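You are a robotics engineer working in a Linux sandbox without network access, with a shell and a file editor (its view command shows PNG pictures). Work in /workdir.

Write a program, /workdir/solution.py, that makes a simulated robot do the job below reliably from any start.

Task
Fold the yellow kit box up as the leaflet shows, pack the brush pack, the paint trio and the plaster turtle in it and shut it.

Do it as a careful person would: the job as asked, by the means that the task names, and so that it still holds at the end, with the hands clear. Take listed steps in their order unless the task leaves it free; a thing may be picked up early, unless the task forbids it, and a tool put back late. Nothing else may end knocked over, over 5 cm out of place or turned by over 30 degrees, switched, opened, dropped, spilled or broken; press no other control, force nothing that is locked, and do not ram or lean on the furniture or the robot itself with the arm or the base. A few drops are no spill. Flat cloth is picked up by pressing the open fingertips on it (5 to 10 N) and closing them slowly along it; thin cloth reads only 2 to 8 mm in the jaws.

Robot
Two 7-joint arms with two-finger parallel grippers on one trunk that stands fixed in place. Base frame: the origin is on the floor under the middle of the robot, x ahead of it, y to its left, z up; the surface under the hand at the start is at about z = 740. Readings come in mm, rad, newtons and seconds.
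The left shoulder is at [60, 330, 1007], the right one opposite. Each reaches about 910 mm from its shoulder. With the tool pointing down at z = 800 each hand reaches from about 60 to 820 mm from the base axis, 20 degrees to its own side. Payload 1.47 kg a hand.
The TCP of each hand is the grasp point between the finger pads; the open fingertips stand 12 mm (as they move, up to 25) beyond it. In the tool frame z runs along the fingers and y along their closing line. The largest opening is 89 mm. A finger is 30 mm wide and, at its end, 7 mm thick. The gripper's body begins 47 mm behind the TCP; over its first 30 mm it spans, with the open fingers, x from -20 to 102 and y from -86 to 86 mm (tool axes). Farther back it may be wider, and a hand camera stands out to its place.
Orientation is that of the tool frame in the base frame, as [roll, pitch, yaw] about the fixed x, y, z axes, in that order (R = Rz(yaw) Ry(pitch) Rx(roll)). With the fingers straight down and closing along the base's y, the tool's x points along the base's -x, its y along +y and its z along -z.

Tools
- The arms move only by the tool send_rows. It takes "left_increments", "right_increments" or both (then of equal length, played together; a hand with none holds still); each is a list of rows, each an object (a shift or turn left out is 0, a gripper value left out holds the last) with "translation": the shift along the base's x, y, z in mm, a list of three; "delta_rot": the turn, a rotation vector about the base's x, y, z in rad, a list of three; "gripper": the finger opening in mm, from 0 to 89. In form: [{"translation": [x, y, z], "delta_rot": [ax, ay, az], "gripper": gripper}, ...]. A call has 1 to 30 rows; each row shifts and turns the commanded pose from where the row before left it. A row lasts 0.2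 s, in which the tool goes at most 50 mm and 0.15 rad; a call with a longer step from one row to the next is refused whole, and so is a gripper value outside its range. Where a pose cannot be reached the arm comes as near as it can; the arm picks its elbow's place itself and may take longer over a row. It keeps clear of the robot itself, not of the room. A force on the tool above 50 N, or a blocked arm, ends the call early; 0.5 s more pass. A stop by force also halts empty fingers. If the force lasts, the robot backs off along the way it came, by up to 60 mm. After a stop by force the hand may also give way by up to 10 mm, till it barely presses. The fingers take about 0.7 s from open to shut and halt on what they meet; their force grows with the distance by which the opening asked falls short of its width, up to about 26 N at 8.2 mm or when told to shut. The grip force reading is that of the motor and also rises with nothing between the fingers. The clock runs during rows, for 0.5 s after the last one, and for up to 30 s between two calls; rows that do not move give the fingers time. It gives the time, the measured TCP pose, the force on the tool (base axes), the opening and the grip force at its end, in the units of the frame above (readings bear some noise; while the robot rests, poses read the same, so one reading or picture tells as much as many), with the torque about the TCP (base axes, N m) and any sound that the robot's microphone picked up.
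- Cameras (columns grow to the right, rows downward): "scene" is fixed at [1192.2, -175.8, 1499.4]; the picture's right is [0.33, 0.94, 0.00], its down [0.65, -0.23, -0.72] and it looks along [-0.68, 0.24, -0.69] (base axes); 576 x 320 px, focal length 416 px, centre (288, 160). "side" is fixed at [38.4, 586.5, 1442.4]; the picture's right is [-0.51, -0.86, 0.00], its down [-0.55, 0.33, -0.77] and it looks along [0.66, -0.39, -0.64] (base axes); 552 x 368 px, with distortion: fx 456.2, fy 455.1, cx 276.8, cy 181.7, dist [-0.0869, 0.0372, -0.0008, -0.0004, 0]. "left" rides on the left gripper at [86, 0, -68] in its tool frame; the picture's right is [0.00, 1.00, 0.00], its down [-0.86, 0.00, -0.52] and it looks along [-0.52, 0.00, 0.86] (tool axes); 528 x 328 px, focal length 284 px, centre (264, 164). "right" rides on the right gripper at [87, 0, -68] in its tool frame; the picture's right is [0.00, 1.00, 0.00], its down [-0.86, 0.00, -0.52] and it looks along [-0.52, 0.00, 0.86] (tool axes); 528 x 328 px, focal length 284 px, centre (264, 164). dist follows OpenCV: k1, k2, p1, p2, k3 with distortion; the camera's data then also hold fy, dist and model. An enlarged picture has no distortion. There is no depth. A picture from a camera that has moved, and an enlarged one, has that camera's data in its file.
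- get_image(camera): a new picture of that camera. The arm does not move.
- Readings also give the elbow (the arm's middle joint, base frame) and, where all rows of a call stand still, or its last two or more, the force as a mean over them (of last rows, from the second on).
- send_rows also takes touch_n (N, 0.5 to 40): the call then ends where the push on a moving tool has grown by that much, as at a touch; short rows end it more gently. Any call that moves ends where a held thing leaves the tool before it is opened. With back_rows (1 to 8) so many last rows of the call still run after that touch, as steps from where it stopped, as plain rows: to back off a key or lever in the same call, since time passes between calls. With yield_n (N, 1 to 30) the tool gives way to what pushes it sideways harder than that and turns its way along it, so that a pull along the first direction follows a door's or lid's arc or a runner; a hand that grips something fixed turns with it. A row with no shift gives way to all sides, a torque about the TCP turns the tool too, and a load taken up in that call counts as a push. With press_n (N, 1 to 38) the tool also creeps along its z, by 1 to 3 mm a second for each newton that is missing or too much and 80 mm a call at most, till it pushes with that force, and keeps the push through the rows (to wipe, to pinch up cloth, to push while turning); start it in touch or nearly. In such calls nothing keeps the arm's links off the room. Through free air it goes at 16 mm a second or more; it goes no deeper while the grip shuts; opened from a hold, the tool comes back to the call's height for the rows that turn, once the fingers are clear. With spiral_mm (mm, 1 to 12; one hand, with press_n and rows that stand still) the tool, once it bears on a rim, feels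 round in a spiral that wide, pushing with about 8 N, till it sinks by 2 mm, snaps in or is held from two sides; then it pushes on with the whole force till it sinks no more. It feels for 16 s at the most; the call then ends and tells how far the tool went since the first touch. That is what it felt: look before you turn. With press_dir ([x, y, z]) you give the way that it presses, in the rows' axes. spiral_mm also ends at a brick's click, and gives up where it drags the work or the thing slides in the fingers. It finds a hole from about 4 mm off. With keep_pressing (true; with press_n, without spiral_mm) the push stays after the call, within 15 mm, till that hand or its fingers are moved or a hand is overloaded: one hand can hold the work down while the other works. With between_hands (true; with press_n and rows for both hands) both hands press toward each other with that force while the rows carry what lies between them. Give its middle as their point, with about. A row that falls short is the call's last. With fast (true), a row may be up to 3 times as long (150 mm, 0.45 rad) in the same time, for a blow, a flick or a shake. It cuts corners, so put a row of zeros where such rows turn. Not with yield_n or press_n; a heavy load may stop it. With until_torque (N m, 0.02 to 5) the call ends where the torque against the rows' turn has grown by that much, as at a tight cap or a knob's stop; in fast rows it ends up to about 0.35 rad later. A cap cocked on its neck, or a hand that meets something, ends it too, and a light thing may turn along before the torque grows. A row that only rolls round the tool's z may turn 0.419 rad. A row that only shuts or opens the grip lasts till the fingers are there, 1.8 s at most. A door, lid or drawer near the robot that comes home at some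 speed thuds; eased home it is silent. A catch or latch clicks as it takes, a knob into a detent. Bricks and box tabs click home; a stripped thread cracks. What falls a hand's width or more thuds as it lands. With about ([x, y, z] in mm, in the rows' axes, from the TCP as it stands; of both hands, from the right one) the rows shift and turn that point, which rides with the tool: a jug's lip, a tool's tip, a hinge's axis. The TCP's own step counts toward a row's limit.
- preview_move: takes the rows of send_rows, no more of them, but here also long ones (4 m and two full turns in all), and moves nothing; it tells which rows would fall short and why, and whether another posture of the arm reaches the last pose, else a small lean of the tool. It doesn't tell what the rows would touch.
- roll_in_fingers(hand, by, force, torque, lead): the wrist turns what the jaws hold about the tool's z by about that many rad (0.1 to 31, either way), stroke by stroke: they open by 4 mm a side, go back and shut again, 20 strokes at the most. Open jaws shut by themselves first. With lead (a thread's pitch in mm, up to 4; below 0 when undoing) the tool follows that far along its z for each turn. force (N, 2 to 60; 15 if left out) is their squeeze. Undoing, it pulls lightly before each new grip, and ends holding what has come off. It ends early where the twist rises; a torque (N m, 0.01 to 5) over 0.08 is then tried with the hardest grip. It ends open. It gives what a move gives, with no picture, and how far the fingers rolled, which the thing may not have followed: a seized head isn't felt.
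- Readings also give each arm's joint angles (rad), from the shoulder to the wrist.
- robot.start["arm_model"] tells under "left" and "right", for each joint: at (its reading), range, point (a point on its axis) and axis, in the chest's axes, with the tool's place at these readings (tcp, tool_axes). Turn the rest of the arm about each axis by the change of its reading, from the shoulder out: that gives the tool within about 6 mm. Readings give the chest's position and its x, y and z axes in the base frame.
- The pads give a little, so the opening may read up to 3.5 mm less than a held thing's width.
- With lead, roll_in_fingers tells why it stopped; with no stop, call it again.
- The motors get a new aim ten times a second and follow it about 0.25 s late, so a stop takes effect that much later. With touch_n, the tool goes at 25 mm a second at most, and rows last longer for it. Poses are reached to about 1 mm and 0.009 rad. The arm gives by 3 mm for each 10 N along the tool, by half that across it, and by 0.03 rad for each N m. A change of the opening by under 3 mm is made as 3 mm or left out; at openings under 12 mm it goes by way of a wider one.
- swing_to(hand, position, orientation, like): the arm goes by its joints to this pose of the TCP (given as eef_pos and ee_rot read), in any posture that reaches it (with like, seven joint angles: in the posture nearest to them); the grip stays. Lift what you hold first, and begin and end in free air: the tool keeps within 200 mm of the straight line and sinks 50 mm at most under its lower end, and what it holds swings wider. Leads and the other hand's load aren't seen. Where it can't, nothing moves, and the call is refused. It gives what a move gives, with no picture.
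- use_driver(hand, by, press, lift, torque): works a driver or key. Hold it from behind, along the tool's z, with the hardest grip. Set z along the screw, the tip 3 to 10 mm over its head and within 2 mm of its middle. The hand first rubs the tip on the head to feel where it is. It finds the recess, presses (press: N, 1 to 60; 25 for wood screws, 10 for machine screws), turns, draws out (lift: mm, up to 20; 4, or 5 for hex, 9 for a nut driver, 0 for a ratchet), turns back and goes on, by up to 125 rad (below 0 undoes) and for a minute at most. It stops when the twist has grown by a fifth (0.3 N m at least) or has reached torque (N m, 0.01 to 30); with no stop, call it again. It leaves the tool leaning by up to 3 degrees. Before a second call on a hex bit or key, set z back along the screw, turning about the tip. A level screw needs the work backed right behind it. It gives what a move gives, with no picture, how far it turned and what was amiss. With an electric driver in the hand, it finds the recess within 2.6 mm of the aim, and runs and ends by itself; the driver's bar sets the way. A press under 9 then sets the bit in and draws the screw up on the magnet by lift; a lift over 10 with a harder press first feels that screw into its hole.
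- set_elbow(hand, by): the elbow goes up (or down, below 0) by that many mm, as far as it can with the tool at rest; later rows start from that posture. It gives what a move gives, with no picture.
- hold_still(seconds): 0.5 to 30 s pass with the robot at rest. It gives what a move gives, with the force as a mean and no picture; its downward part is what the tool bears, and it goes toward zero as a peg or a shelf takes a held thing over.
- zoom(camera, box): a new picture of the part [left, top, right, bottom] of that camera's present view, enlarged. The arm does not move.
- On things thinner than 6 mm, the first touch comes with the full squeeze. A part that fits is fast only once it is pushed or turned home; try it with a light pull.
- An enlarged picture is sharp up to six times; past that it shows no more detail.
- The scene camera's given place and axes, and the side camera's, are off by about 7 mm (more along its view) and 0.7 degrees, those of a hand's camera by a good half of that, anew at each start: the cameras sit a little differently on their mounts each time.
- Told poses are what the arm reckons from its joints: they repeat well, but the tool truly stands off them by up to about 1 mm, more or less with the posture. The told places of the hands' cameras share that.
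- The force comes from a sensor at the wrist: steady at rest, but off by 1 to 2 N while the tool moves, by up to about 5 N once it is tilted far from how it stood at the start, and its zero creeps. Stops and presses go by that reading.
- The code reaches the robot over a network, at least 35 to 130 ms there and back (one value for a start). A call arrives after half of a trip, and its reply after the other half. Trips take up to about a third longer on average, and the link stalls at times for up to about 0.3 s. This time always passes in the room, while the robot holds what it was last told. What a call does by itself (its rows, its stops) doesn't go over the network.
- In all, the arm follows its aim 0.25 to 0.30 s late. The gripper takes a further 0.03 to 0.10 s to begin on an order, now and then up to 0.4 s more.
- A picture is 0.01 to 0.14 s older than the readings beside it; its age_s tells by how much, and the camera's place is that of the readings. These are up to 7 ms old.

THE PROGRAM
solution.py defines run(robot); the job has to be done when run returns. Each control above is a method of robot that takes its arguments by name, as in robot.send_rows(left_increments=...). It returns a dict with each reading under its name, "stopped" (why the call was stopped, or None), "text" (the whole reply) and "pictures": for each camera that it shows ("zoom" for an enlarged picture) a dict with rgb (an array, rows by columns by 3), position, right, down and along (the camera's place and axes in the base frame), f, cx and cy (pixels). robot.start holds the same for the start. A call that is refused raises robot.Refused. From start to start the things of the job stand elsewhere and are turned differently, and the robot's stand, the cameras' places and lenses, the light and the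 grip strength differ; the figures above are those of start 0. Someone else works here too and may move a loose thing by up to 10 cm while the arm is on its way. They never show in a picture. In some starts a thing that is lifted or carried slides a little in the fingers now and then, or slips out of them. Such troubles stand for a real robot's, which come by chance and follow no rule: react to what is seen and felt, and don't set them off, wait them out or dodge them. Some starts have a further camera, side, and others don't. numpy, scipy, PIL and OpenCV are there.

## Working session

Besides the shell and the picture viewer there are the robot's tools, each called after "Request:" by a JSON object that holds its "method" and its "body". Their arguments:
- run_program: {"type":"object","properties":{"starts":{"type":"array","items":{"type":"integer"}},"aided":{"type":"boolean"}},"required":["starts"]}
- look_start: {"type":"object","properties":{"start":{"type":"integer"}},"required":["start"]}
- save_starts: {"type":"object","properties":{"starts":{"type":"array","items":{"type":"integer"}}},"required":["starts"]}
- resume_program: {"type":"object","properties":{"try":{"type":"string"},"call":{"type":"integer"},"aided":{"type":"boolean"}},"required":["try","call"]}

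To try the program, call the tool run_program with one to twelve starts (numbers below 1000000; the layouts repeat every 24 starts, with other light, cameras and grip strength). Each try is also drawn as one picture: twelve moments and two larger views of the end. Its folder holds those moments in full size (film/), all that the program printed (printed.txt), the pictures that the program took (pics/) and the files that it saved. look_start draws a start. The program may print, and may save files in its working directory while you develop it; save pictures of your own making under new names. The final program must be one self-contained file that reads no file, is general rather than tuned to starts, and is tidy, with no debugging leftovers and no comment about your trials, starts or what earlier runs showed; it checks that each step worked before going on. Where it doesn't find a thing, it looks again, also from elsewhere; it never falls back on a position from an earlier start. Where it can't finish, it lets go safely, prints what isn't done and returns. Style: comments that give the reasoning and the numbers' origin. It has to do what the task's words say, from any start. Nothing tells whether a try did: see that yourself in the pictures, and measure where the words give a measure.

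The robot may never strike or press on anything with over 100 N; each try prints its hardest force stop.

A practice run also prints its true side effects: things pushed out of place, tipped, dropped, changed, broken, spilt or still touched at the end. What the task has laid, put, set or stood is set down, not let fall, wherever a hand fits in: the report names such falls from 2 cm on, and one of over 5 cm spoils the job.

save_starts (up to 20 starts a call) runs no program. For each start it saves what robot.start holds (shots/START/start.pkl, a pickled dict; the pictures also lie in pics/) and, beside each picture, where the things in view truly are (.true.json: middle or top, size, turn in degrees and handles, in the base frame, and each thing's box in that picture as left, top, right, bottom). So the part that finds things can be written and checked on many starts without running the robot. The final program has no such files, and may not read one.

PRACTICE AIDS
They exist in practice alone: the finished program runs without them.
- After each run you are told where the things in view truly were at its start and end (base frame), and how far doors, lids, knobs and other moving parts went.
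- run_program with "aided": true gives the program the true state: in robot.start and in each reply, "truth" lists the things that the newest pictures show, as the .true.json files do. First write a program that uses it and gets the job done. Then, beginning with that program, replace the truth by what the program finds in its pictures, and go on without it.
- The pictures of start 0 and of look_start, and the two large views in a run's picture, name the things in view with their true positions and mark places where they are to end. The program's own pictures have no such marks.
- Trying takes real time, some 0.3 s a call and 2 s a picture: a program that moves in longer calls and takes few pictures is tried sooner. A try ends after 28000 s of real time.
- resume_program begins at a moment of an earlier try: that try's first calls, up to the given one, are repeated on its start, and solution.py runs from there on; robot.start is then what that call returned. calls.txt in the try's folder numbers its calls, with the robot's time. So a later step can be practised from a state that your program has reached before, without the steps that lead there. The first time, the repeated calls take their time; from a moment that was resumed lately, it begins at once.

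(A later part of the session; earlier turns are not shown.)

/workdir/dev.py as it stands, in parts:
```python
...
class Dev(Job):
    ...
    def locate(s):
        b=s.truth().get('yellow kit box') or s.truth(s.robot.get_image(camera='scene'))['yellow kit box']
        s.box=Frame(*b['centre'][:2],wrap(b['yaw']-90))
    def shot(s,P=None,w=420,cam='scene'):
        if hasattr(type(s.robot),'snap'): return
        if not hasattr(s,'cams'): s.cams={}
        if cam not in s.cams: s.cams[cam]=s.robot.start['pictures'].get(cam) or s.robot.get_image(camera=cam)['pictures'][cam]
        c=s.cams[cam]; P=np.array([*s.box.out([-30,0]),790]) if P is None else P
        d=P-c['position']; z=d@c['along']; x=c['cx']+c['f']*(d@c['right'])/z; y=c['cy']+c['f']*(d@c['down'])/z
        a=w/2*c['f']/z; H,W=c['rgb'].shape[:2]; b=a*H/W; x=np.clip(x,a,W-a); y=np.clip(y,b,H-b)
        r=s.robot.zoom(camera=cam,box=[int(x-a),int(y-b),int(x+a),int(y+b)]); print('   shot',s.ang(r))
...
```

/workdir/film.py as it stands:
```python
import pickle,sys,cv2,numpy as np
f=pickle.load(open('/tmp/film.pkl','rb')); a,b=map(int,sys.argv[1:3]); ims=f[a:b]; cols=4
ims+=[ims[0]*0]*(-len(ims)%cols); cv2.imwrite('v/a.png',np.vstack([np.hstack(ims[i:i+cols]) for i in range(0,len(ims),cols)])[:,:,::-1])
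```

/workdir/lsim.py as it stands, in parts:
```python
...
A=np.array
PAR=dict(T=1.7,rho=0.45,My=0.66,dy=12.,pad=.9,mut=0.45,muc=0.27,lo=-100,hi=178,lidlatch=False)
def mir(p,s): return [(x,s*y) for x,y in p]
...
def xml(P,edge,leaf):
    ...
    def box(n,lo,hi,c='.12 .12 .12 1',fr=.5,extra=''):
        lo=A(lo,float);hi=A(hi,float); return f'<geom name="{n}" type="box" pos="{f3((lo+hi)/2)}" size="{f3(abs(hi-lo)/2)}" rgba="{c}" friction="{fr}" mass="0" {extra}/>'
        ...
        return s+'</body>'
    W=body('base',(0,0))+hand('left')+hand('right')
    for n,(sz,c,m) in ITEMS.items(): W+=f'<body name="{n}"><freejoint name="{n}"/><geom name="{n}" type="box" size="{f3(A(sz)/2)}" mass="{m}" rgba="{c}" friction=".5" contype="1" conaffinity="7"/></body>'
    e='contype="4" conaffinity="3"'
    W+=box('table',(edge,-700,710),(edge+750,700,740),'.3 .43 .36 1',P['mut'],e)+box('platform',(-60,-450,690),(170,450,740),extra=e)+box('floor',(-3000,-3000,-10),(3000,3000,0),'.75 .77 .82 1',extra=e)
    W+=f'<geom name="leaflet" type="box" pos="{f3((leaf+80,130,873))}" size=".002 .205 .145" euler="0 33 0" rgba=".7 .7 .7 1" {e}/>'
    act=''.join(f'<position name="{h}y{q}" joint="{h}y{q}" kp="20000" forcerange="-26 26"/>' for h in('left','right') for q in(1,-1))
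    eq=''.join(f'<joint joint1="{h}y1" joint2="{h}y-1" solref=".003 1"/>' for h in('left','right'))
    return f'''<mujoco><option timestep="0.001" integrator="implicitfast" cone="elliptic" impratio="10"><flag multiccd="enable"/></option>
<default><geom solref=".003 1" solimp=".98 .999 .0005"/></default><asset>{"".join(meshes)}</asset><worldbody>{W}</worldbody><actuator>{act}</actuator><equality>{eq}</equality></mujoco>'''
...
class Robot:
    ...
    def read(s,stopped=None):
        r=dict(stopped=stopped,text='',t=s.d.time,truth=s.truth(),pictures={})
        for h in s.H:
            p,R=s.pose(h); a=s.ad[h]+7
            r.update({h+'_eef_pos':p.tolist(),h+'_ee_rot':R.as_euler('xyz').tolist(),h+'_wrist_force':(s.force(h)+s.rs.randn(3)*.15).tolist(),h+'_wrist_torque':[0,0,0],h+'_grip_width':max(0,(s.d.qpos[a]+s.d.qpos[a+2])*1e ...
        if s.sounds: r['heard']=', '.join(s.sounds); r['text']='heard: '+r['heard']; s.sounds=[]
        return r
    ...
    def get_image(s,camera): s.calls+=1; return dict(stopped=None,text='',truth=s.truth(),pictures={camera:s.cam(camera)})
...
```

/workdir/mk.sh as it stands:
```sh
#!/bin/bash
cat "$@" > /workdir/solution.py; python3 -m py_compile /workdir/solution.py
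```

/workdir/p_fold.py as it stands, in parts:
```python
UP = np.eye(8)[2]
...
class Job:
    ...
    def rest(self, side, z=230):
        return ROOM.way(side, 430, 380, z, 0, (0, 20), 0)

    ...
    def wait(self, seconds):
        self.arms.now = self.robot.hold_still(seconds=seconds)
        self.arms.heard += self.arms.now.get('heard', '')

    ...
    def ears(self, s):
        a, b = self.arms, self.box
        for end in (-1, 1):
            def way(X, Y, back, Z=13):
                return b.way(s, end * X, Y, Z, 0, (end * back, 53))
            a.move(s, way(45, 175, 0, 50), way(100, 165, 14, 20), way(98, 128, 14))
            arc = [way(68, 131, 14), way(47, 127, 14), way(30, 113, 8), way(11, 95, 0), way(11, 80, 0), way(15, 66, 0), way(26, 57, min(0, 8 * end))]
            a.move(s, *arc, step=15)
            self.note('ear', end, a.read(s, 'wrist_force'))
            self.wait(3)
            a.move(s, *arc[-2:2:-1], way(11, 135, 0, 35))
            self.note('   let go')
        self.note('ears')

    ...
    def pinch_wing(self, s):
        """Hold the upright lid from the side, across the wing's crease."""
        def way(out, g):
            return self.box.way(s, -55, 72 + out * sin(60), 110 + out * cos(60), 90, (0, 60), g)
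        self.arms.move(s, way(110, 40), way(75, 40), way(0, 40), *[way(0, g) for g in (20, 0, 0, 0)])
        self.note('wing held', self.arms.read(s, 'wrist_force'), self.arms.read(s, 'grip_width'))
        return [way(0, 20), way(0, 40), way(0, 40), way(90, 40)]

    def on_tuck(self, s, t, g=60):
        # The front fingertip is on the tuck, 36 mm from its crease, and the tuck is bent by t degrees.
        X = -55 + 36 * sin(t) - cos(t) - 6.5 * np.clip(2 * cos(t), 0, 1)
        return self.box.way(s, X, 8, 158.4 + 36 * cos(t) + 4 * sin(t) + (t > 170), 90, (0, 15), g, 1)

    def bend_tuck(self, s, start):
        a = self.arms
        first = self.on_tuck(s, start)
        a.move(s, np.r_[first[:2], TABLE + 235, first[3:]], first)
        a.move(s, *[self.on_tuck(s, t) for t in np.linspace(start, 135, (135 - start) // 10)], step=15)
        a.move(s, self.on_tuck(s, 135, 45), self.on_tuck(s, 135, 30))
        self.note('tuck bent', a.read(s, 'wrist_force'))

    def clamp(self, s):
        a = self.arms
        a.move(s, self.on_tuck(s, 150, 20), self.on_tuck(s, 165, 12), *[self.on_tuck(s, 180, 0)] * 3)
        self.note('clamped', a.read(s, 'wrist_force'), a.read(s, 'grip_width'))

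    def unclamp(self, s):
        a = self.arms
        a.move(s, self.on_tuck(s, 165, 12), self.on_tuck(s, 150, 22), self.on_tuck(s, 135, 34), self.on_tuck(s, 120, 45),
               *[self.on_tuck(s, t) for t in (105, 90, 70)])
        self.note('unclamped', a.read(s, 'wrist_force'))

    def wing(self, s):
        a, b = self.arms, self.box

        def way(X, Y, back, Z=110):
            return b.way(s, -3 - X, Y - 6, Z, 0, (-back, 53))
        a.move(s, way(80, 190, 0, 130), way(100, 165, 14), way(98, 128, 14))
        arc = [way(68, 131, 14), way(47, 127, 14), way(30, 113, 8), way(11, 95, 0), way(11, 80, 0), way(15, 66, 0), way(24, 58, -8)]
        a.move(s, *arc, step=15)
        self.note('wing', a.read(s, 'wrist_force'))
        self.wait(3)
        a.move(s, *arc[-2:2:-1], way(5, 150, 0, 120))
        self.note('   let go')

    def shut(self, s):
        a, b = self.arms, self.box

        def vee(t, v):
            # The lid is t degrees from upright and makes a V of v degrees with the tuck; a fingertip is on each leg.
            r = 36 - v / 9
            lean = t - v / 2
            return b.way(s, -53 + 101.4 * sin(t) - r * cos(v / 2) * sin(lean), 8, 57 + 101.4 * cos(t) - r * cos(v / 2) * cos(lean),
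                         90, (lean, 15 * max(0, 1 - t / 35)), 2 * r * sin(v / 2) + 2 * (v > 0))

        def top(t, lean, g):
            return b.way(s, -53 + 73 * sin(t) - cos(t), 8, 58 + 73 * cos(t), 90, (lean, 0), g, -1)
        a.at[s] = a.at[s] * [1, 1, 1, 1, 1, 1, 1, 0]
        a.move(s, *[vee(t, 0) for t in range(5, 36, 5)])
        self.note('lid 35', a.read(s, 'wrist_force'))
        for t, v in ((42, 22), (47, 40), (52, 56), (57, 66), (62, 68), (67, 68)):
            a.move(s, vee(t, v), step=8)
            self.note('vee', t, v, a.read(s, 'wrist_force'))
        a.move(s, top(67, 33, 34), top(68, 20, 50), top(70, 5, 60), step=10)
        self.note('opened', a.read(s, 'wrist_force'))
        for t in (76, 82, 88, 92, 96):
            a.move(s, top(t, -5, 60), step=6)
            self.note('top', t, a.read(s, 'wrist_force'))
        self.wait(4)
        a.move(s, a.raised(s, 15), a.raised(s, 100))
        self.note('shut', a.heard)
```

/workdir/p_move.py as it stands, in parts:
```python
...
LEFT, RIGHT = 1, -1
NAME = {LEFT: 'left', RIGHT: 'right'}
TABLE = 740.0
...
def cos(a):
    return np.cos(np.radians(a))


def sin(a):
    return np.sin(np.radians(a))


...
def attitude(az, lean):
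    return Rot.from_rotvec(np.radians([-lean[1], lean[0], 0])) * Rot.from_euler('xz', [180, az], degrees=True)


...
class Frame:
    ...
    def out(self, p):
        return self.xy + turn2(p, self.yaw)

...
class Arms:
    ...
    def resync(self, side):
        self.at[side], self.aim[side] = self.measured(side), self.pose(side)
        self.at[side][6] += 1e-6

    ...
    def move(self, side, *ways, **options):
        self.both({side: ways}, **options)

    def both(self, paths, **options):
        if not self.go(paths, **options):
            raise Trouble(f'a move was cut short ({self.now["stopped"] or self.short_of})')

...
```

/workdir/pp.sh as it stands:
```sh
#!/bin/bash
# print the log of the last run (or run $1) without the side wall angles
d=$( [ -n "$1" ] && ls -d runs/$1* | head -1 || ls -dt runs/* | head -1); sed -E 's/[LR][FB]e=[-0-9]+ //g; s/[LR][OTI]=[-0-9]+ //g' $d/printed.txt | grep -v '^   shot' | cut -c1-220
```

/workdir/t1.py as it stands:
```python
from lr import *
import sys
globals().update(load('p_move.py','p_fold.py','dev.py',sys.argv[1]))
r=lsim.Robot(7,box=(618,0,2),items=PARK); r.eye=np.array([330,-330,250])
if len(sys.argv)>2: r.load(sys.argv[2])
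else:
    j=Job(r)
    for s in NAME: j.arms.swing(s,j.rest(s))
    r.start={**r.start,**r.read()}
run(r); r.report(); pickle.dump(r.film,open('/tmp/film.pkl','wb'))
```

View /workdir/v/a.png

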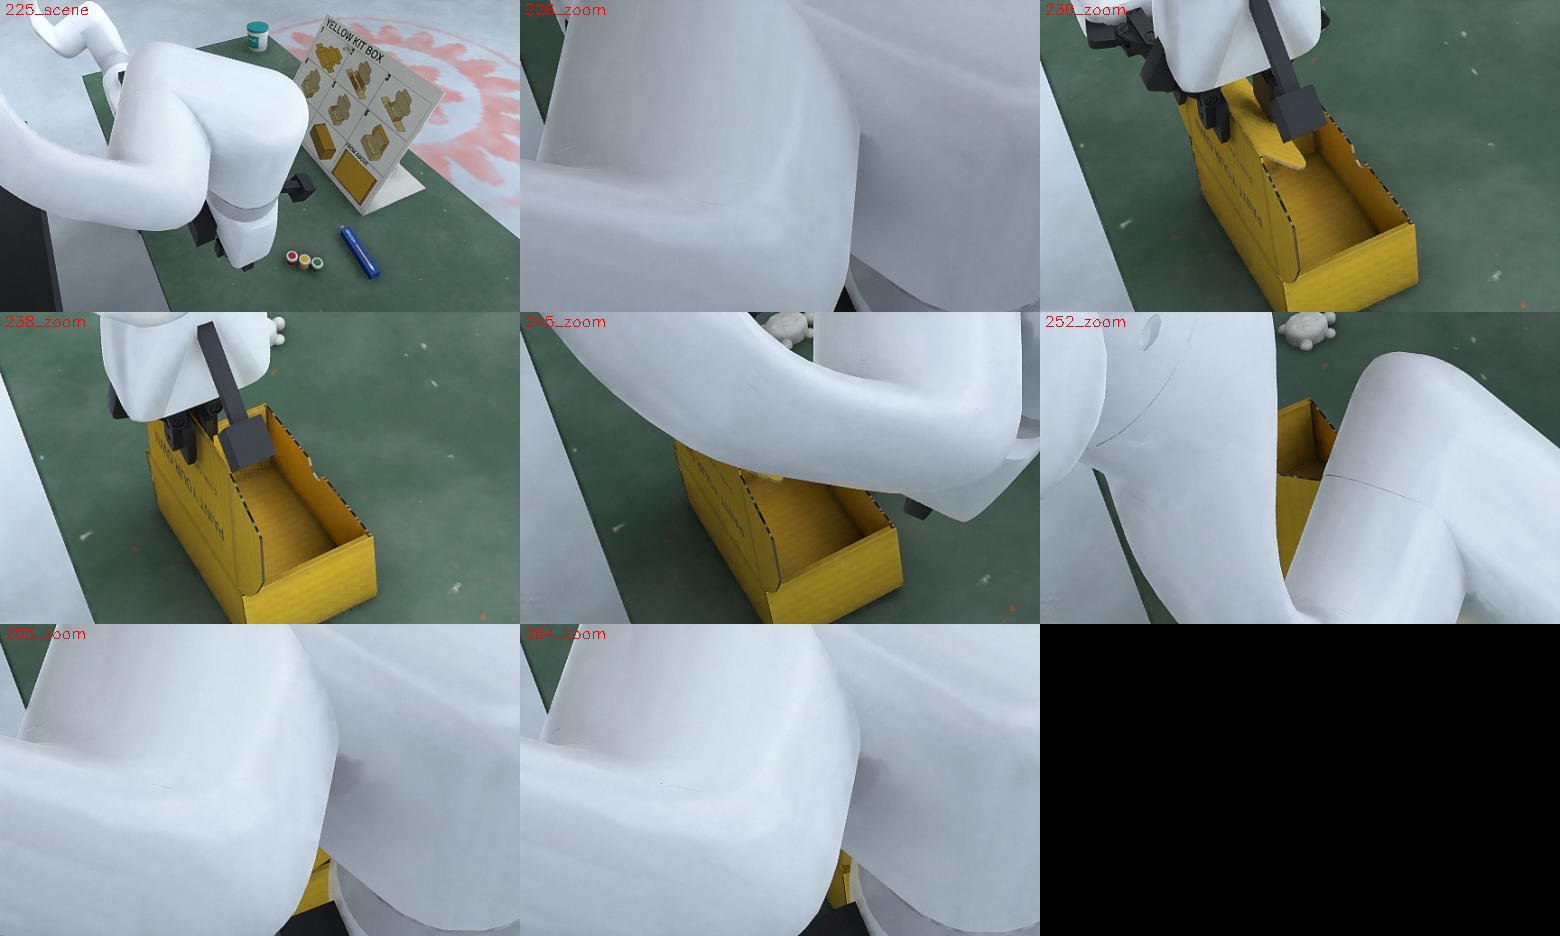

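```bash
cd /workdir
sed -i 's/lo=-100,hi=178/lo=-100,hi=172/' lsim.py
python3 - <<'E'
s=open('p_fold.py').read()
s=s.replace("X = -55 + 36 * sin(t) - cos(t) - 6.5 * np.clip(2 * cos(t), 0, 1)","X = -53 + 36 * sin(t) - cos(t) - 6.5 * np.clip(2 * cos(t), 0, 1) + 1.5 * (t > 170)")
s=s.replace("self.box.way(s, -55, 72 + out","self.box.way(s, -53, 72 + out")
i=s.index("    def unclamp"); k=s.index("    def wing(")
s=s[:i]+'''    def leave_tuck(self, s):
        a = self.arms
        a.move(s, self.on_tuck(s, 135, 45), *[self.on_tuck(s, t) for t in (120, 105, 90, 70, 45)], self.on_tuck(s, 45) + 40 * UP)
        self.note('tuck free', a.read(s, 'wrist_force'))

    def hold_wall(self, s):
        def way(Z, g):
            return self.box.way(s, 20, 88.3, Z, 0, (25, 0), g)
        self.arms.move(s, self.box.way(s, 60, 150, 130, 0, (25, 10), 30), way(85, 30), way(36, 30), *[way(36, g) for g in (15, 0, 0, 0)], way(31, 0))
        self.note('wall held', self.arms.read(s, 'wrist_force'), self.arms.read(s, 'grip_width'))
        return [way(35, 0), way(35, 20), way(35, 30), way(35, 30), way(85, 30), self.box.way(s, 60, 170, 130, 0, (20, 20), 30)]

'''+s[k:]
s=s.replace("""        def way(X, Y, back, Z=110):
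            return b.way(s, -3 - X, Y - 6, Z, 0, (-back, 53))
        a.move(s, way(80, 190, 0, 130), way(100, 165, 14), way(98, 128, 14))""","""        def way(X, Y, back, Z=100):
            return b.way(s, -1 - X, Y - 6, Z, 0, (-back, 53))
        a.move(s, way(20, 210, 0, 130), way(100, 175, 14), way(98, 128, 14))""")
s=s.replace("way(15, 66, 0), way(24, 58, -8)]","way(15, 66, 0), way(28, 58, -8)]")
s=s.replace("return b.way(s, -53 + 101.4 * sin(t) - r * cos(v / 2) * sin(lean), 8, 57 + 101.4 * cos(t) - r * cos(v / 2) * cos(lean),",
"return b.way(s, -51 + 101.4 * sin(t) - r * cos(v / 2) * sin(lean), 8, 57.5 + 101.4 * cos(t) - r * cos(v / 2) * cos(lean),")
s=s.replace("        a.move(s, *[vee(t, 0) for t in range(5, 36, 5)])","        self.wait(3)\n        a.move(s, *[vee(t, 0) for t in range(5, 36, 5)])")
open('p_fold.py','w').write(s)
E
cat > e17.py <<'E'
def main(j,a):
    loc=hasattr(type(j.robot),'snap')
    n0=j.note
    def note(*x):
        n0(*x)
        if x[0] in('shut',): j.shot(np.array([*j.box.out([0,0]),800]),400)
    j.note=note
    j.locate()
    if loc: j.robot.eye=np.array([330,-200,200]); j.robot.at=[0,0,100]; j.robot.f=450
    for s in NAME: a.at[s][3]=0; a.resync(s)
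    back=j.pinch_wing(LEFT)
    j.bend_tuck(RIGHT,-15); j.wait(3); j.leave_tuck(RIGHT)
    a.both({LEFT:back+[j.box.way(LEFT,-20,220,160,30,(0,50))],RIGHT:[a.at[RIGHT]]*3+[j.box.way(RIGHT,40,150,220,40,(10,15),30)]})
    for s in (LEFT,RIGHT):
        j.locate()
        back=j.hold_wall(-s); j.wing(s); a.move(-s,*back)
    a.move(RIGHT,j.rest(RIGHT)); j.locate()
    a.move(LEFT,j.box.way(LEFT,30,150,230,60,(0,20)))
    j.bend_tuck(LEFT,50); j.clamp(LEFT)
    j.shut(LEFT); a.move(LEFT,j.rest(LEFT)); j.wait(5); j.note('shut')
E
time python3 t1.py e17.py /tmp/s_up.pkl | sed -E 's/[LR][FB]e=[-0-9]+ //g; s/[LR][OTI]=[-0-9]+ //g' | cut -c1-300; ./mk.sh p_move.py p_fold.py dev.py e17.py
```

```text
14 wing held [-0.4  0.7  0.4] 1.650318949495707 | F=90 B=90 box=505,-0,-0,0,0.0
21 tuck bent [0.6 0.1 1.3] | F=90 B=90 Tk=134 box=504,-1,-0,-0,0.1
26 tuck free [-0.1 -0.1 -0.1] | F=90 B=90 Tk=80 box=504,-0,-0,-0,0.1
34 wall held [-2.5 -1.   7.2] 5.768430007438695 | F=89 B=90 Tk=74 box=506,1,0,-0,0.1
39 wing [ 1.3  0.7 -0.3] | F=88 B=83 Lid=-7 RW=153 Tk=70 box=514,1,0,0,0.2
43    let go | F=88 B=89 RW=92 Tk=70 box=521,1,1,-0,1.4
49 wall held [ 3.4 -0.6  2. ] 5.541380200117278 | F=88 B=91 RW=91 Tk=70 box=526,-2,0,-0,0.0
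55 wing [2.2 0.  0.5] | F=88 B=83 Lid=-7 LW=153 RW=89 Tk=69 box=534,-1,0,-1,0.2
59    let go | F=88 B=90 LW=92 RW=89 Tk=70 box=541,-2,2,-0,1.8
71 tuck bent [ 0.4 -0.1  1.5] | F=89 B=90 Lid=2 LW=92 RW=79 Tk=135 box=544,3,1,-1,1.0
72 clamped [0.  0.8 6. ] 1.673047890073488 | F=88 B=91 LW=92 RW=79 Tk=180 box=547,4,-0,-1,0.1
77 lid 35 [1.4 0.1 6.6] | F=88 B=88 Lid=38 LW=92 RW=85 Tk=180 box=548,3,2,-3,1.5
78 vee 42 22 [-0.4 -0.3  1.4] | F=88 B=92 Lid=38 LW=92 RW=86 Tk=158 box=546,2,0,-1,0.1
79 vee 47 40 [-0.3  0.1  1.3] | F=88 B=92 Lid=41 LW=92 RW=87 Tk=143 box=549,2,0,-1,0.1
80 vee 52 56 [-0.5  0.   1.5] | F=88 B=92 Lid=45 LW=92 RW=87 Tk=133 box=552,2,0,-1,0.1
81 vee 57 66 [-0.6  0.   1.1] | F=88 B=92 Lid=50 LW=92 RW=88 Tk=127 box=553,2,0,-1,0.1
ERR ['main:580', 'shut:519', 'move:149', 'both:153'] Trouble("a move was cut short (['left hand out of reach: row 1 short 9 0.00 q=[0.4 1.2 0.2 0.4 0.  1.9 2.1] p=[583.  11. 846.]'])")
t=82 calls=32 pics=0 maxF=10 minarm=(np.float64(59.8208696496996), 'fing', 'fing', 3) hits= {('right lump', 'tuck flap'): np.float64(1.7), ('left lump', 'tuck flap'): np.float64(0.8)}
real	0m16.968s
user	0m16.828s
sys	0m0.141s
```

```bash
cd /workdir; sed -i 's/impratio="10"/impratio="200"/' lsim.py
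python3 - <<'E'
s=open('p_fold.py').read()
s=s.replace("return self.box.way(s, 20, 88.3, Z, 0, (25, 0), g)","return self.box.way(s, 14, 88.3, Z, 0, (34, 0), g)")
s=s.replace("self.box.way(s, 60, 150, 130, 0, (25, 10), 30), way(85, 30), way(36, 30), *[way(36, g) for g in (15, 0, 0, 0)], way(31, 0))","self.box.way(s, 50, 150, 120, 0, (34, 10), 30), way(85, 30), way(37, 30), *[way(37, g) for g in (15, 0, 0, 0)], way(32, 0))")
s=s.replace("way(85, 30), self.box.way(s, 60, 170, 130, 0, (20, 20), 30)]","way(85, 30), self.box.way(s, 50, 180, 110, 0, (25, 20), 30)]")
i=s.index("        def vee(t, v):"); k=s.index("        a.at[s] = a.at[s] * [1, 1, 1, 1, 1, 1, 1, 0]\n        self.wait(3)")
s=s[:i]+'''        def vee(t, v):
            # The lid is t degrees from upright and makes a V of v degrees with the tuck; a fingertip is on each leg.
            r = 39 - v / 7
            lean, deep = t - v / 2, r * cos(v / 2) - 4
            return b.way(s, -51 + 101.4 * sin(t) - deep * sin(lean), 8, 57.5 + 101.4 * cos(t) - deep * cos(lean),
                         90 + lean / 7.5, (lean, 15), 2 * r * sin(v / 2) + 2 * (v > 0))

        def top(t, lean, g):
            return b.way(s, -52 + 73 * sin(t) - cos(t), 8, 62 + 73 * cos(t), 90 + lean / 7.5, (lean, 15), g, -1)
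'''+s[k:]
open('p_fold.py','w').write(s)
E
python3 - <<'E'
exec(open('/workdir/p_move.py').read())
for az in(90,90+33/7.5,90-33/7.5): print(az,attitude(az,(33,15)).apply([0,1,0]))
E
time python3 t1.py e17.py /tmp/s_up.pkl | sed -E 's/[LR][FB]e=[-0-9]+ //g; s/[LR][OTI]=[-0-9]+ //g' | cut -c1-300; ./mk.sh p_move.py p_fold.py dev.py e17.py
```

```text
90 [ 0.83959502 -0.07291135 -0.53829744]
94.4 [ 0.83152684  0.00147998 -0.5554826 ]
85.6 [ 0.84271422 -0.14687291 -0.51793928]
14 wing held [-0.4  0.7  0.4] 1.6544445543203485 | F=90 B=90 box=505,-0,-0,0,0.0
21 tuck bent [ 0.2 -0.7  1.6] | F=90 B=90 Tk=135 box=504,-1,-0,-0,0.1
26 tuck free [-0.1 -0.1 -0.1] | F=90 B=90 Tk=80 box=504,-0,0,-0,0.1
34 wall held [-0.  -0.1  0.5] 6.159136432681458 | F=89 B=90 Tk=74 box=506,1,0,-0,0.2
39 wing [0.7 1.4 0.1] | F=90 B=83 Lid=-6 RW=148 Tk=72 box=511,0,1,0,0.8
43    let go | F=89 B=90 Lid=2 RW=90 Tk=71 box=514,0,1,0,0.7
49 wall held [-2.7  1.  11.4] 5.639298742863119 | F=88 B=90 Lid=2 RW=89 Tk=71 box=517,-1,-0,-0,0.1
55 wing [ 1.3 -0.5 -0.2] | F=89 B=83 Lid=-5 LW=149 RW=88 Tk=70 box=522,0,0,-0,0.3
60    let go | F=88 B=91 Lid=2 LW=90 RW=87 Tk=70 box=526,-1,0,-0,0.4
71 tuck bent [ 0.4 -0.2  1.6] | F=89 B=89 Lid=5 LW=90 RW=76 Tk=133 box=529,6,2,-1,2.2
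72 clamped [-0.1  0.9  7. ] 1.6654907625903392 | F=89 B=91 LW=90 RW=76 Tk=180 box=532,6,-0,-1,0.1
77 lid 35 [1.2 0.1 2.6] | F=89 B=92 Lid=34 LW=90 RW=85 Tk=180 box=527,6,0,-1,0.1
78 vee 42 22 [-0.5 -0.2  1.3] | F=89 B=92 Lid=38 LW=90 RW=86 Tk=157 box=530,7,0,-1,0.1
79 vee 47 40 [-0.4  0.1  1.5] | F=89 B=92 Lid=41 LW=90 RW=87 Tk=143 box=534,6,0,-2,0.1
80 vee 52 56 [-0.5  0.1  1.7] | F=89 B=92 Lid=45 LW=90 RW=87 Tk=132 box=537,6,0,-2,0.1
80 vee 57 66 [-0.7  0.1  1.2] | F=89 B=92 Lid=50 LW=90 RW=88 Tk=127 box=538,6,0,-2,0.1
81 vee 62 68 [-0.2 -0.   1.4] | F=89 B=92 Lid=55 LW=90 RW=89 Tk=126 box=538,6,0,-2,0.1
82 vee 67 68 [0.1 0.2 2.2] | F=89 B=92 Lid=60 LW=91 RW=90 Tk=125 box=538,6,0,-2,0.1
84 opened [-0.6  0.2  1.3] | F=89 B=92 Lid=63 LW=91 RW=91 Tk=112 box=541,6,0,-3,0.1
85 top 76 [0.1 0.3 1.6] | F=89 B=92 Lid=70 LW=93 RW=92 Tk=112 box=542,6,0,-3,0.1
86 top 82 [0.6 0.1 2. ] | F=89 B=92 Lid=77 LW=94 RW=94 Tk=112 box=542,6,0,-3,0.1
86 top 88 [0.4 0.1 1.7] | F=89 B=92 Lid=85 LW=95 RW=95 Tk=112 box=542,6,-0,-3,0.1
87 top 92 [0.3 0.1 2. ] | F=89 B=92 Lid=90 LW=96 RW=96 Tk=112 box=542,6,-0,-3,0.1
88 top 96 [0.1 0.5 5.4] | F=89 B=92 Lid=94 LW=96 RW=96 Tk=113 box=542,6,0,-3,0.1
93 shut  | F=89 B=92 Lid=59 LW=91 RW=91 Tk=111 box=542,7,0,-3,0.1
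101 shut | F=89 B=92 Lid=59 LW=91 RW=91 Tk=111 box=542,7,0,-3,0.1
t=101 calls=43 pics=0 maxF=9 minarm=(np.float64(59.8208696496996), 'fing', 'fing', 3) hits= {('right lump', 'tuck flap'): 0, ('left lump', 'tuck flap'): np.float64(0.7)}
real	0m23.600s
user	0m23.617s
sys	0m0.118s
```

```bash
cd /workdir; python3 film.py 3 11
```

```text
(no output)
```

View /workdir/v/a.png

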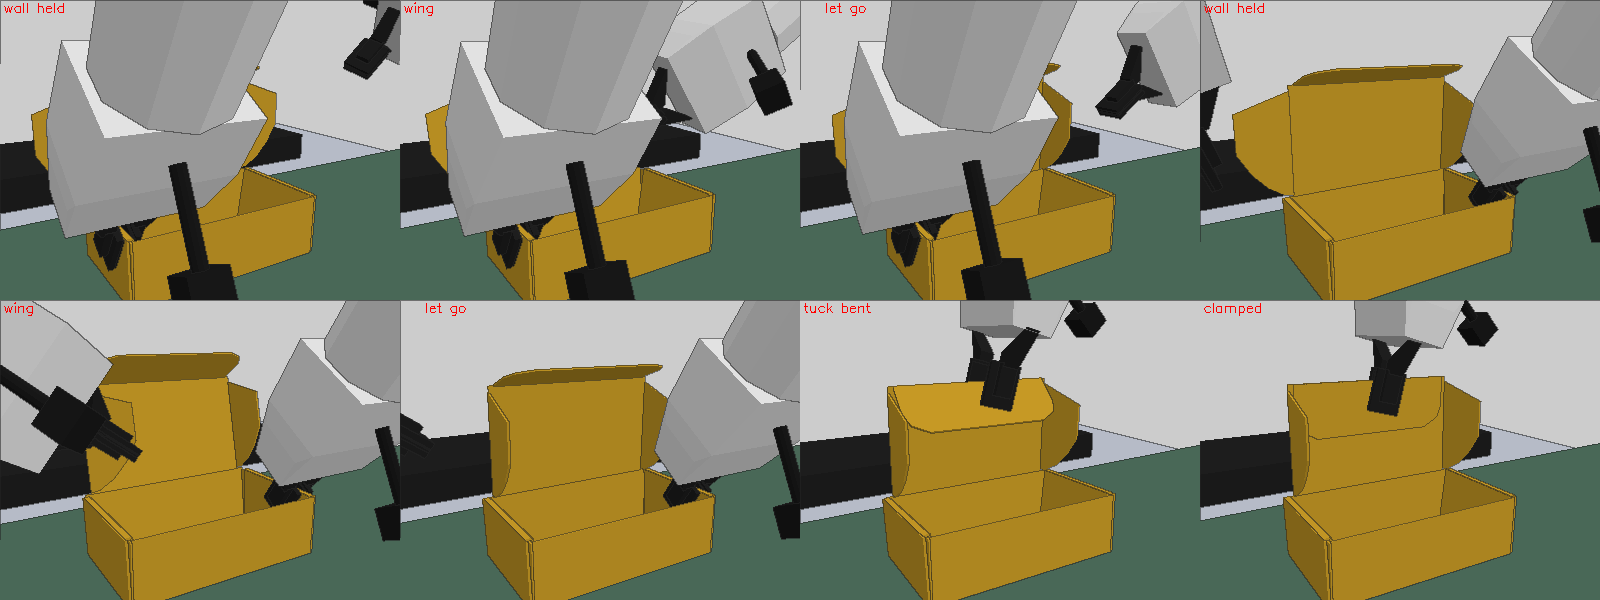

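```bash
cd /workdir; python3 - <<'E'
s=open('p_fold.py').read()
s=s.replace("return self.box.way(s, 14, 88.3, Z, 0, (34, 0), g)","return self.box.way(s, 16 + .65 * max(Z - 37, 0), 88.3, Z, 0, (34, 0), g)")
s=s.replace("self.box.way(s, 50, 150, 120, 0, (34, 10), 30)","self.box.way(s, 60, 150, 120, 0, (30, 10), 30)")
s=s.replace("self.box.way(s, 50, 180, 110, 0, (25, 20), 30)]","self.box.way(s, 60, 180, 110, 0, (25, 20), 30)]")
open('p_fold.py','w').write(s)
E
./mk.sh p_move.py p_fold.py dev.py e17.py
```

```text
(no output)
```

Request:
{"method": "resume_program", "body": {"try": "046_start17", "call": 181, "aided": true}}

```text
start 17: the program ran to its end; ended at 435 s after 47 calls; force stops 0; side effects: none; picture: runs/048_start17/film.png
truly, at the start (base frame, mm): yellow kit box middle [646.0, -32.0, 741.0], turned 113.0 degrees; brush pack middle [734.0, -356.0, 748.0], turned -97.0 degrees; yellow kit box inside top [643.0, -33.0, 742.0], turned 113.0 degrees; paint trio middle [621.0, -321.0, 749.0], turned 135.0 degrees; plaster turtle middle [585.0, 272.0, 749.0], turned 16.0 degrees; yellow kit box right inner wall middle [577.0, 133.0, 741.0], turned to 0.0 degrees (shut 90.0, open 0.0); yellow kit box left lid wing middle [539.0, -189.0, 741.0], turned to 0.0 degrees (shut 90.0, open 0.0); yellow kit box tuck flap middle [430.0, -123.0, 741.0], turned to -0.0 degrees (shut 90.0, open 0.0); yellow kit box right back ear middle [531.0, 40.0, 741.0], turned to 0.0 degrees (shut 90.0, open 0.0); yellow kit box right lid wing middle [459.0, 1.0, 741.0], turned to 0.0 degrees (shut 90.0, open 0.0); yellow kit box right wall top middle [588.0, 106.0, 741.0], turned to 0.0 degrees (shut 90.0, open 0.0); yellow kit box lid middle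 [500.0, -94.0, 741.0], turned to -0.0 degrees (shut 90.0, open 0.0); yellow kit box right outer wall middle [600.0, 78.0, 741.0], turned to -0.0 degrees (shut 90.0, open 0.0); yellow kit box left back ear middle [618.0, -164.0, 741.0], turned to 0.0 degrees (shut 90.0, open 0.0); yellow kit box back wall middle [573.0, -63.0, 741.0], turned to -0.0 degrees (shut 90.0, open 0.0); yellow kit box right front ear middle [675.0, 101.0, 741.0], turned to -0.0 degrees (shut 90.0, open 0.0)
truly, at the end (base frame, mm): yellow kit box middle [520.0, 13.0, 741.0], turned 100.0 degrees; brush pack middle [734.0, -356.0, 748.0], turned -97.0 degrees; paint trio middle [621.0, -321.0, 749.0], turned 135.0 degrees; plaster turtle middle [585.0, 272.0, 749.0], turned 16.0 degrees; yellow kit box right lid wing middle [510.0, 93.0, 811.0], turned to 93.2 degrees (shut 90.0, open 0.0); yellow kit box right wall top middle [505.0, 100.0, 797.0], turned to 88.7 degrees (shut 90.0, open 0.0); yellow kit box right outer wall middle [505.0, 102.0, 769.0], turned to 89.6 degrees (shut 90.0, open 0.0); yellow kit box left wall top middle [535.0, -75.0, 797.0], turned to 95.6 degrees (shut 90.0, open 0.0); yellow kit box left lid wing middle [537.0, -67.0, 811.0], turned to 93.7 degrees (shut 90.0, open 0.0); yellow kit box left outer wall middle [536.0, -77.0, 769.0], turned to 89.6 degrees (shut 90.0, open 0.0); yellow kit box left inner wall middle [535.0, -72.0, 769.0], turned to 84.3 degrees (shut 90.0, open 0.0); yellow kit box lid middle [511.0, 11.0, 827.0], turned to 52.5 degrees (shut 90.0, open 0.0); yellow kit box back wall middle [470.0, 4.0, 769.0], turned to 91.2 degrees (shut 90.0, open 0.0)
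truly, parts that move: yellow kit box right inner wall turns from 90 (shut) to 0 (open) degrees: 0 at the start, 0 to 92.2 on the way, 91.4 at the end; yellow kit box left lid wing turns from 90 (shut) to 0 (open) degrees: 0 at the start, -1.1 to 164.4 on the way, 93.7 at the end; yellow kit box tuck flap turns from 90 (shut) to 0 (open) degrees: -0 at the start, -0 to 172 on the way, 82.5 at the end; yellow kit box right back ear turns from 90 (shut) to 0 (open) degrees: 0 at the start, 0 to 90 on the way, 89.5 at the end; yellow kit box right lid wing turns from 90 (shut) to 0 (open) degrees: 0 at the start, -0.3 to 163.7 on the way, 93.2 at the end; yellow kit box right wall top turns from 90 (shut) to 0 (open) degrees: 0 at the start, 0 to 88.9 on the way, 88.7 at the end; yellow kit box lid turns from 90 (shut) to 0 (open) degrees: -0 at the start, -3.2 to 86.4 on the way, 52.5 at the end; yellow kit box right outer wall turns from 90 (shut) to 0 (open) degrees: -0 at the start, -0 to 90.4 on the way, 89.6 at the end
LO=90 LT=96 LI=85 RO=90 RT=88 RI=91 RW=93 box=493,9,0,5,0
374 wall held [-4.   1.4 11.4] 6.8 | LFe=90 RBe=90 F=90 B=90 LT=96 RO=90 RT=88 RI=92 RW=93 box=494,9,0,5,0
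380 wing [ 1.1 -3.7  1. ] | RBe=90 LO=90 LT=96 LI=84 RO=90 RT=89 RI=92 Lid=-3 LW=164 RW=93 Tk=79 box=494,9,2,5,1
386    let go | RBe=90 F=90 B=90 LO=90 LT=96 LI=84 RO=90 RT=89 RI=92 LW=94 RW=93 box=494,9,0,5,0
400 tuck bent [ 0.5 -0.7  1.3] | RBe=90 F=90 B=90 LT=96 RO=90 RT=89 RI=92 Lid=2 LW=94 RW=93 Tk=135 box=493,10,3,5,3
401 clamped [0.3 1.5 5.9] 7.2 | RBe=90 F=90 B=90 LT=96 RO=90 RT=89 RI=92 LW=94 RW=93 Tk=172 box=493,10,0,6,0
407 lid 35 [-0.2  0.2  1.1] | RBe=90 F=90 B=91 LT=96 RO=90 RT=89 RI=92 Lid=35 LW=94 RW=93 Tk=172 box=488,10,1,6,0
408 vee 42 22 [-0.4  0.3  2.4] | RBe=90 F=90 B=91 LT=96 RO=90 RT=89 RI=92 Lid=35 LW=94 RW=93 Tk=158 box=499,10,0,5,0
409 vee 47 40 [ 0.  -0.8  2.2] | RBe=90 F=90 B=91 LT=96 RO=90 RT=89 RI=92 Lid=39 LW=94 RW=93 Tk=144 box=502,11,0,5,0
410 vee 52 56 [ 0.4 -0.5  1.9] | RBe=90 F=90 B=91 LT=96 RO=90 RT=89 RI=92 Lid=43 LW=94 RW=93 Tk=136 box=505,11,0,6,0
412 vee 57 66 [-0.5 -0.2  1.8] | RBe=90 F=90 B=91 LT=96 RO=90 RT=89 RI=92 Lid=49 LW=94 RW=93 Tk=129 box=505,11,0,6,0
413 vee 62 68 [ 0.7 -0.2  2.3] | RBe=90 F=90 B=91 LT=96 RO=90 RT=89 RI=92 Lid=54 LW=94 RW=93 Tk=129 box=505,11,0,6,0
414 vee 67 68 [-0.6  0.4  1.5] | RBe=90 F=90 B=91 LT=96 RO=90 RT=89 RI=92 Lid=61 LW=94 RW=93 Tk=129 box=505,11,0,6,0
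415 opened [-1.3 -0.6  4.7] | RBe=90 F=89 B=91 LT=96 RO=90 RT=89 RI=91 Lid=60 LW=94 RW=93 Tk=102 box=508,10,0,6,0
416 top 76 [ 0.1 -1.   2.7] | RBe=90 F=89 B=91 LT=96 RO=90 RT=89 RI=91 Lid=63 LW=94 RW=93 Tk=97 box=516,11,0,8,0
417 top 82 [0.3 0.5 2.2] | RBe=90 F=90 B=91 LT=96 RO=90 RT=89 RI=91 Lid=77 LW=94 RW=93 Tk=87 box=515,12,0,9,0
418 top 88 [-0.2  0.2  3.2] | RBe=90 F=91 B=91 LT=96 RO=90 RT=89 RI=91 Lid=83 LW=94 RW=93 Tk=79 box=515,11,0,9,0
419 top 92 [-2.2  0.3  6.9] | RBe=90 F=91 B=91 LT=96 RO=90 RT=89 RI=91 Lid=86 LW=94 RW=93 Tk=73 box=515,11,0,9,0
420 top 96 [-2.3 -1.3  6.1] | RBe=90 F=91 B=91 LT=96 RO=90 RT=89 RI=91 Lid=86 LW=94 RW=93 Tk=69 box=520,11,0,10,0
resume 2
426 shut  | RBe=90 F=91 B=91 LT=96 RO=90 RT=89 RI=91 Lid=52 LW=94 RW=93 Tk=82 box=520,13,0,10,0
   shot LFe=90 RBe=90 F=91 B=91 LT=96 LI=84 RO=90 RT=89 RI=91 Lid=52 LW=94 RW=93 box=520,13,0,10,0
435 shut | LFe=90 RBe=90 B=91 LO=90 LT=96 LI=84 RO=90 RT=89 RI=91 Lid=52 LW=94 RW=93 box=520,13,0,10,0
   shot LFe=90 RBe=90 B=91 LO=90 LT=96 LI=84 RO=90 RT=89 RI=91 Lid=52 LW=94 RW=93 box=520,13,0,10,0
```

```bash
cd /workdir; ./pp.sh | head -14
```

```text
333 wing held [ 0.3 -0.2  0.1] 2.0 | F=89 B=89 Tk=4 box=494,8,0,5,0
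340 tuck bent [ 0.5 -0.4  1.6] | B=90 Tk=134 box=493,8,0,5,0
346 tuck free [ 0.  -0.6 -0.1] | F=89 B=90 Tk=76 box=493,8,0,5,0
355 wall held [-2.8 -2.6 10.2] 6.8 | F=89 B=90 Tk=76 box=493,9,0,5,0
362 wing [0.3 2.9 0.3] | Lid=-3 RW=164 Tk=79 box=493,9,2,5,2
367    let go | F=90 B=90 RW=93 box=493,9,0,5,0
374 wall held [-4.   1.4 11.4] 6.8 | F=90 B=90 RW=93 box=494,9,0,5,0
380 wing [ 1.1 -3.7  1. ] | Lid=-3 LW=164 RW=93 Tk=79 box=494,9,2,5,1
386    let go | F=90 B=90 LW=94 RW=93 box=494,9,0,5,0
400 tuck bent [ 0.5 -0.7  1.3] | F=90 B=90 Lid=2 LW=94 RW=93 Tk=135 box=493,10,3,5,3
401 clamped [0.3 1.5 5.9] 7.2 | F=90 B=90 LW=94 RW=93 Tk=172 box=493,10,0,6,0
407 lid 35 [-0.2  0.2  1.1] | F=90 B=91 Lid=35 LW=94 RW=93 Tk=172 box=488,10,1,6,0
408 vee 42 22 [-0.4  0.3  2.4] | F=90 B=91 Lid=35 LW=94 RW=93 Tk=158 box=499,10,0,5,0
409 vee 47 40 [ 0.  -0.8  2.2] | F=90 B=91 Lid=39 LW=94 RW=93 Tk=144 box=502,11,0,5,0
```

```bash
cd /workdir; python3 - <<'E'
s=open('p_fold.py').read()
i=s.index("    def on_tuck"); k=s.index("    def leave_tuck")
s=s[:i]+'''    def on_tuck(self, s, t, r, g=60):
        # The front fingertip is on the tuck, r from its crease, and the tuck is bent by t degrees.
        X = -53 + r * sin(t) - cos(t) - 6.5 * np.clip(2 * cos(t), 0, 1) + 1.5 * (t > 170)
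        return self.box.way(s, X, 8, 158.4 + r * cos(t) + 4 * sin(t) + (t > 170), 90, (0, 15), g, 1)

    def bend_tuck(self, s, start, r):
        a = self.arms
        first = self.on_tuck(s, start, r)
        a.move(s, np.r_[first[:2], TABLE + 235, first[3:]], first)
        a.move(s, *[self.on_tuck(s, t, r, min(60, 195 - t * 1.2)) for t in np.linspace(start, 135, (135 - start) // 10)], step=15)
        self.note('tuck bent', a.read(s, 'wrist_force'))

    def clamp(self, s):
        a = self.arms
        a.move(s, self.on_tuck(s, 138, 25, 21), self.on_tuck(s, 158, 25, 12), *[self.on_tuck(s, 180, 25, 0)] * 3)
        self.note('clamped', a.read(s, 'wrist_force'), a.read(s, 'grip_width'))

'''+s[k:]
s=s.replace("a.move(s, self.on_tuck(s, 135, 45), *[self.on_tuck(s, t) for t in (120, 105, 90, 70, 45)], self.on_tuck(s, 45) + 40 * UP)","a.move(s, *[self.on_tuck(s, t, 36) for t in (120, 105, 90, 70, 45)], self.on_tuck(s, 45, 36) + 40 * UP)")
s=s.replace("r = 39 - v / 7","r = 28")
s=s.replace("((42, 22), (47, 40), (52, 56), (57, 66), (62, 68), (67, 68))","((46, 22), (51, 36), (56, 50), (61, 60), (66, 66), (71, 68))")
s=s.replace("range(5, 36, 5)])","range(5, 41, 5)])")
s=s.replace("a.move(s, top(67, 33, 34), top(68, 20, 50), top(70, 5, 60), step=10)","a.move(s, top(72, 34, 34), top(73, 20, 48), top(75, 5, 60), step=10)")
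s=s.replace("for t in (76, 82, 88, 92, 96):","for t in (80, 85, 89, 92, 95, 98):")
open('p_fold.py','w').write(s)
E
sed -i 's/j.bend_tuck(RIGHT,-15)/j.bend_tuck(RIGHT,-15,36)/; s/j.bend_tuck(LEFT,50)/j.bend_tuck(LEFT,50,25)/' e17.py
cat > e18.py <<'E'
def main(j,a):
    j.locate()
    a.at[LEFT][3]=60; a.resync(LEFT); a.at[RIGHT][3]=0; a.resync(RIGHT)
    j.bend_tuck(LEFT,50,25); j.clamp(LEFT)
    j.shut(LEFT); a.move(LEFT,j.rest(LEFT)); j.wait(5); j.note('shut'); j.shot(np.array([*j.box.out([0,0]),800]),400)
    for s in NAME:
        a.move(s,j.box.way(s,-20,200,200,0,(0,10),89)); j.robot.get_image(camera=NAME[s])
E
./mk.sh p_move.py p_fold.py dev.py e18.py; awk '$2>384 && $2<403' runs/048_start17/calls.txt
```

```text
199 385.8 s send_rows
200 389.4 s send_rows
201 391.5 s send_rows
202 394.5 s send_rows
203 396.5 s send_rows
204 398.6 s send_rows
205 399.6 s send_rows
206 401.2 s send_rows
```

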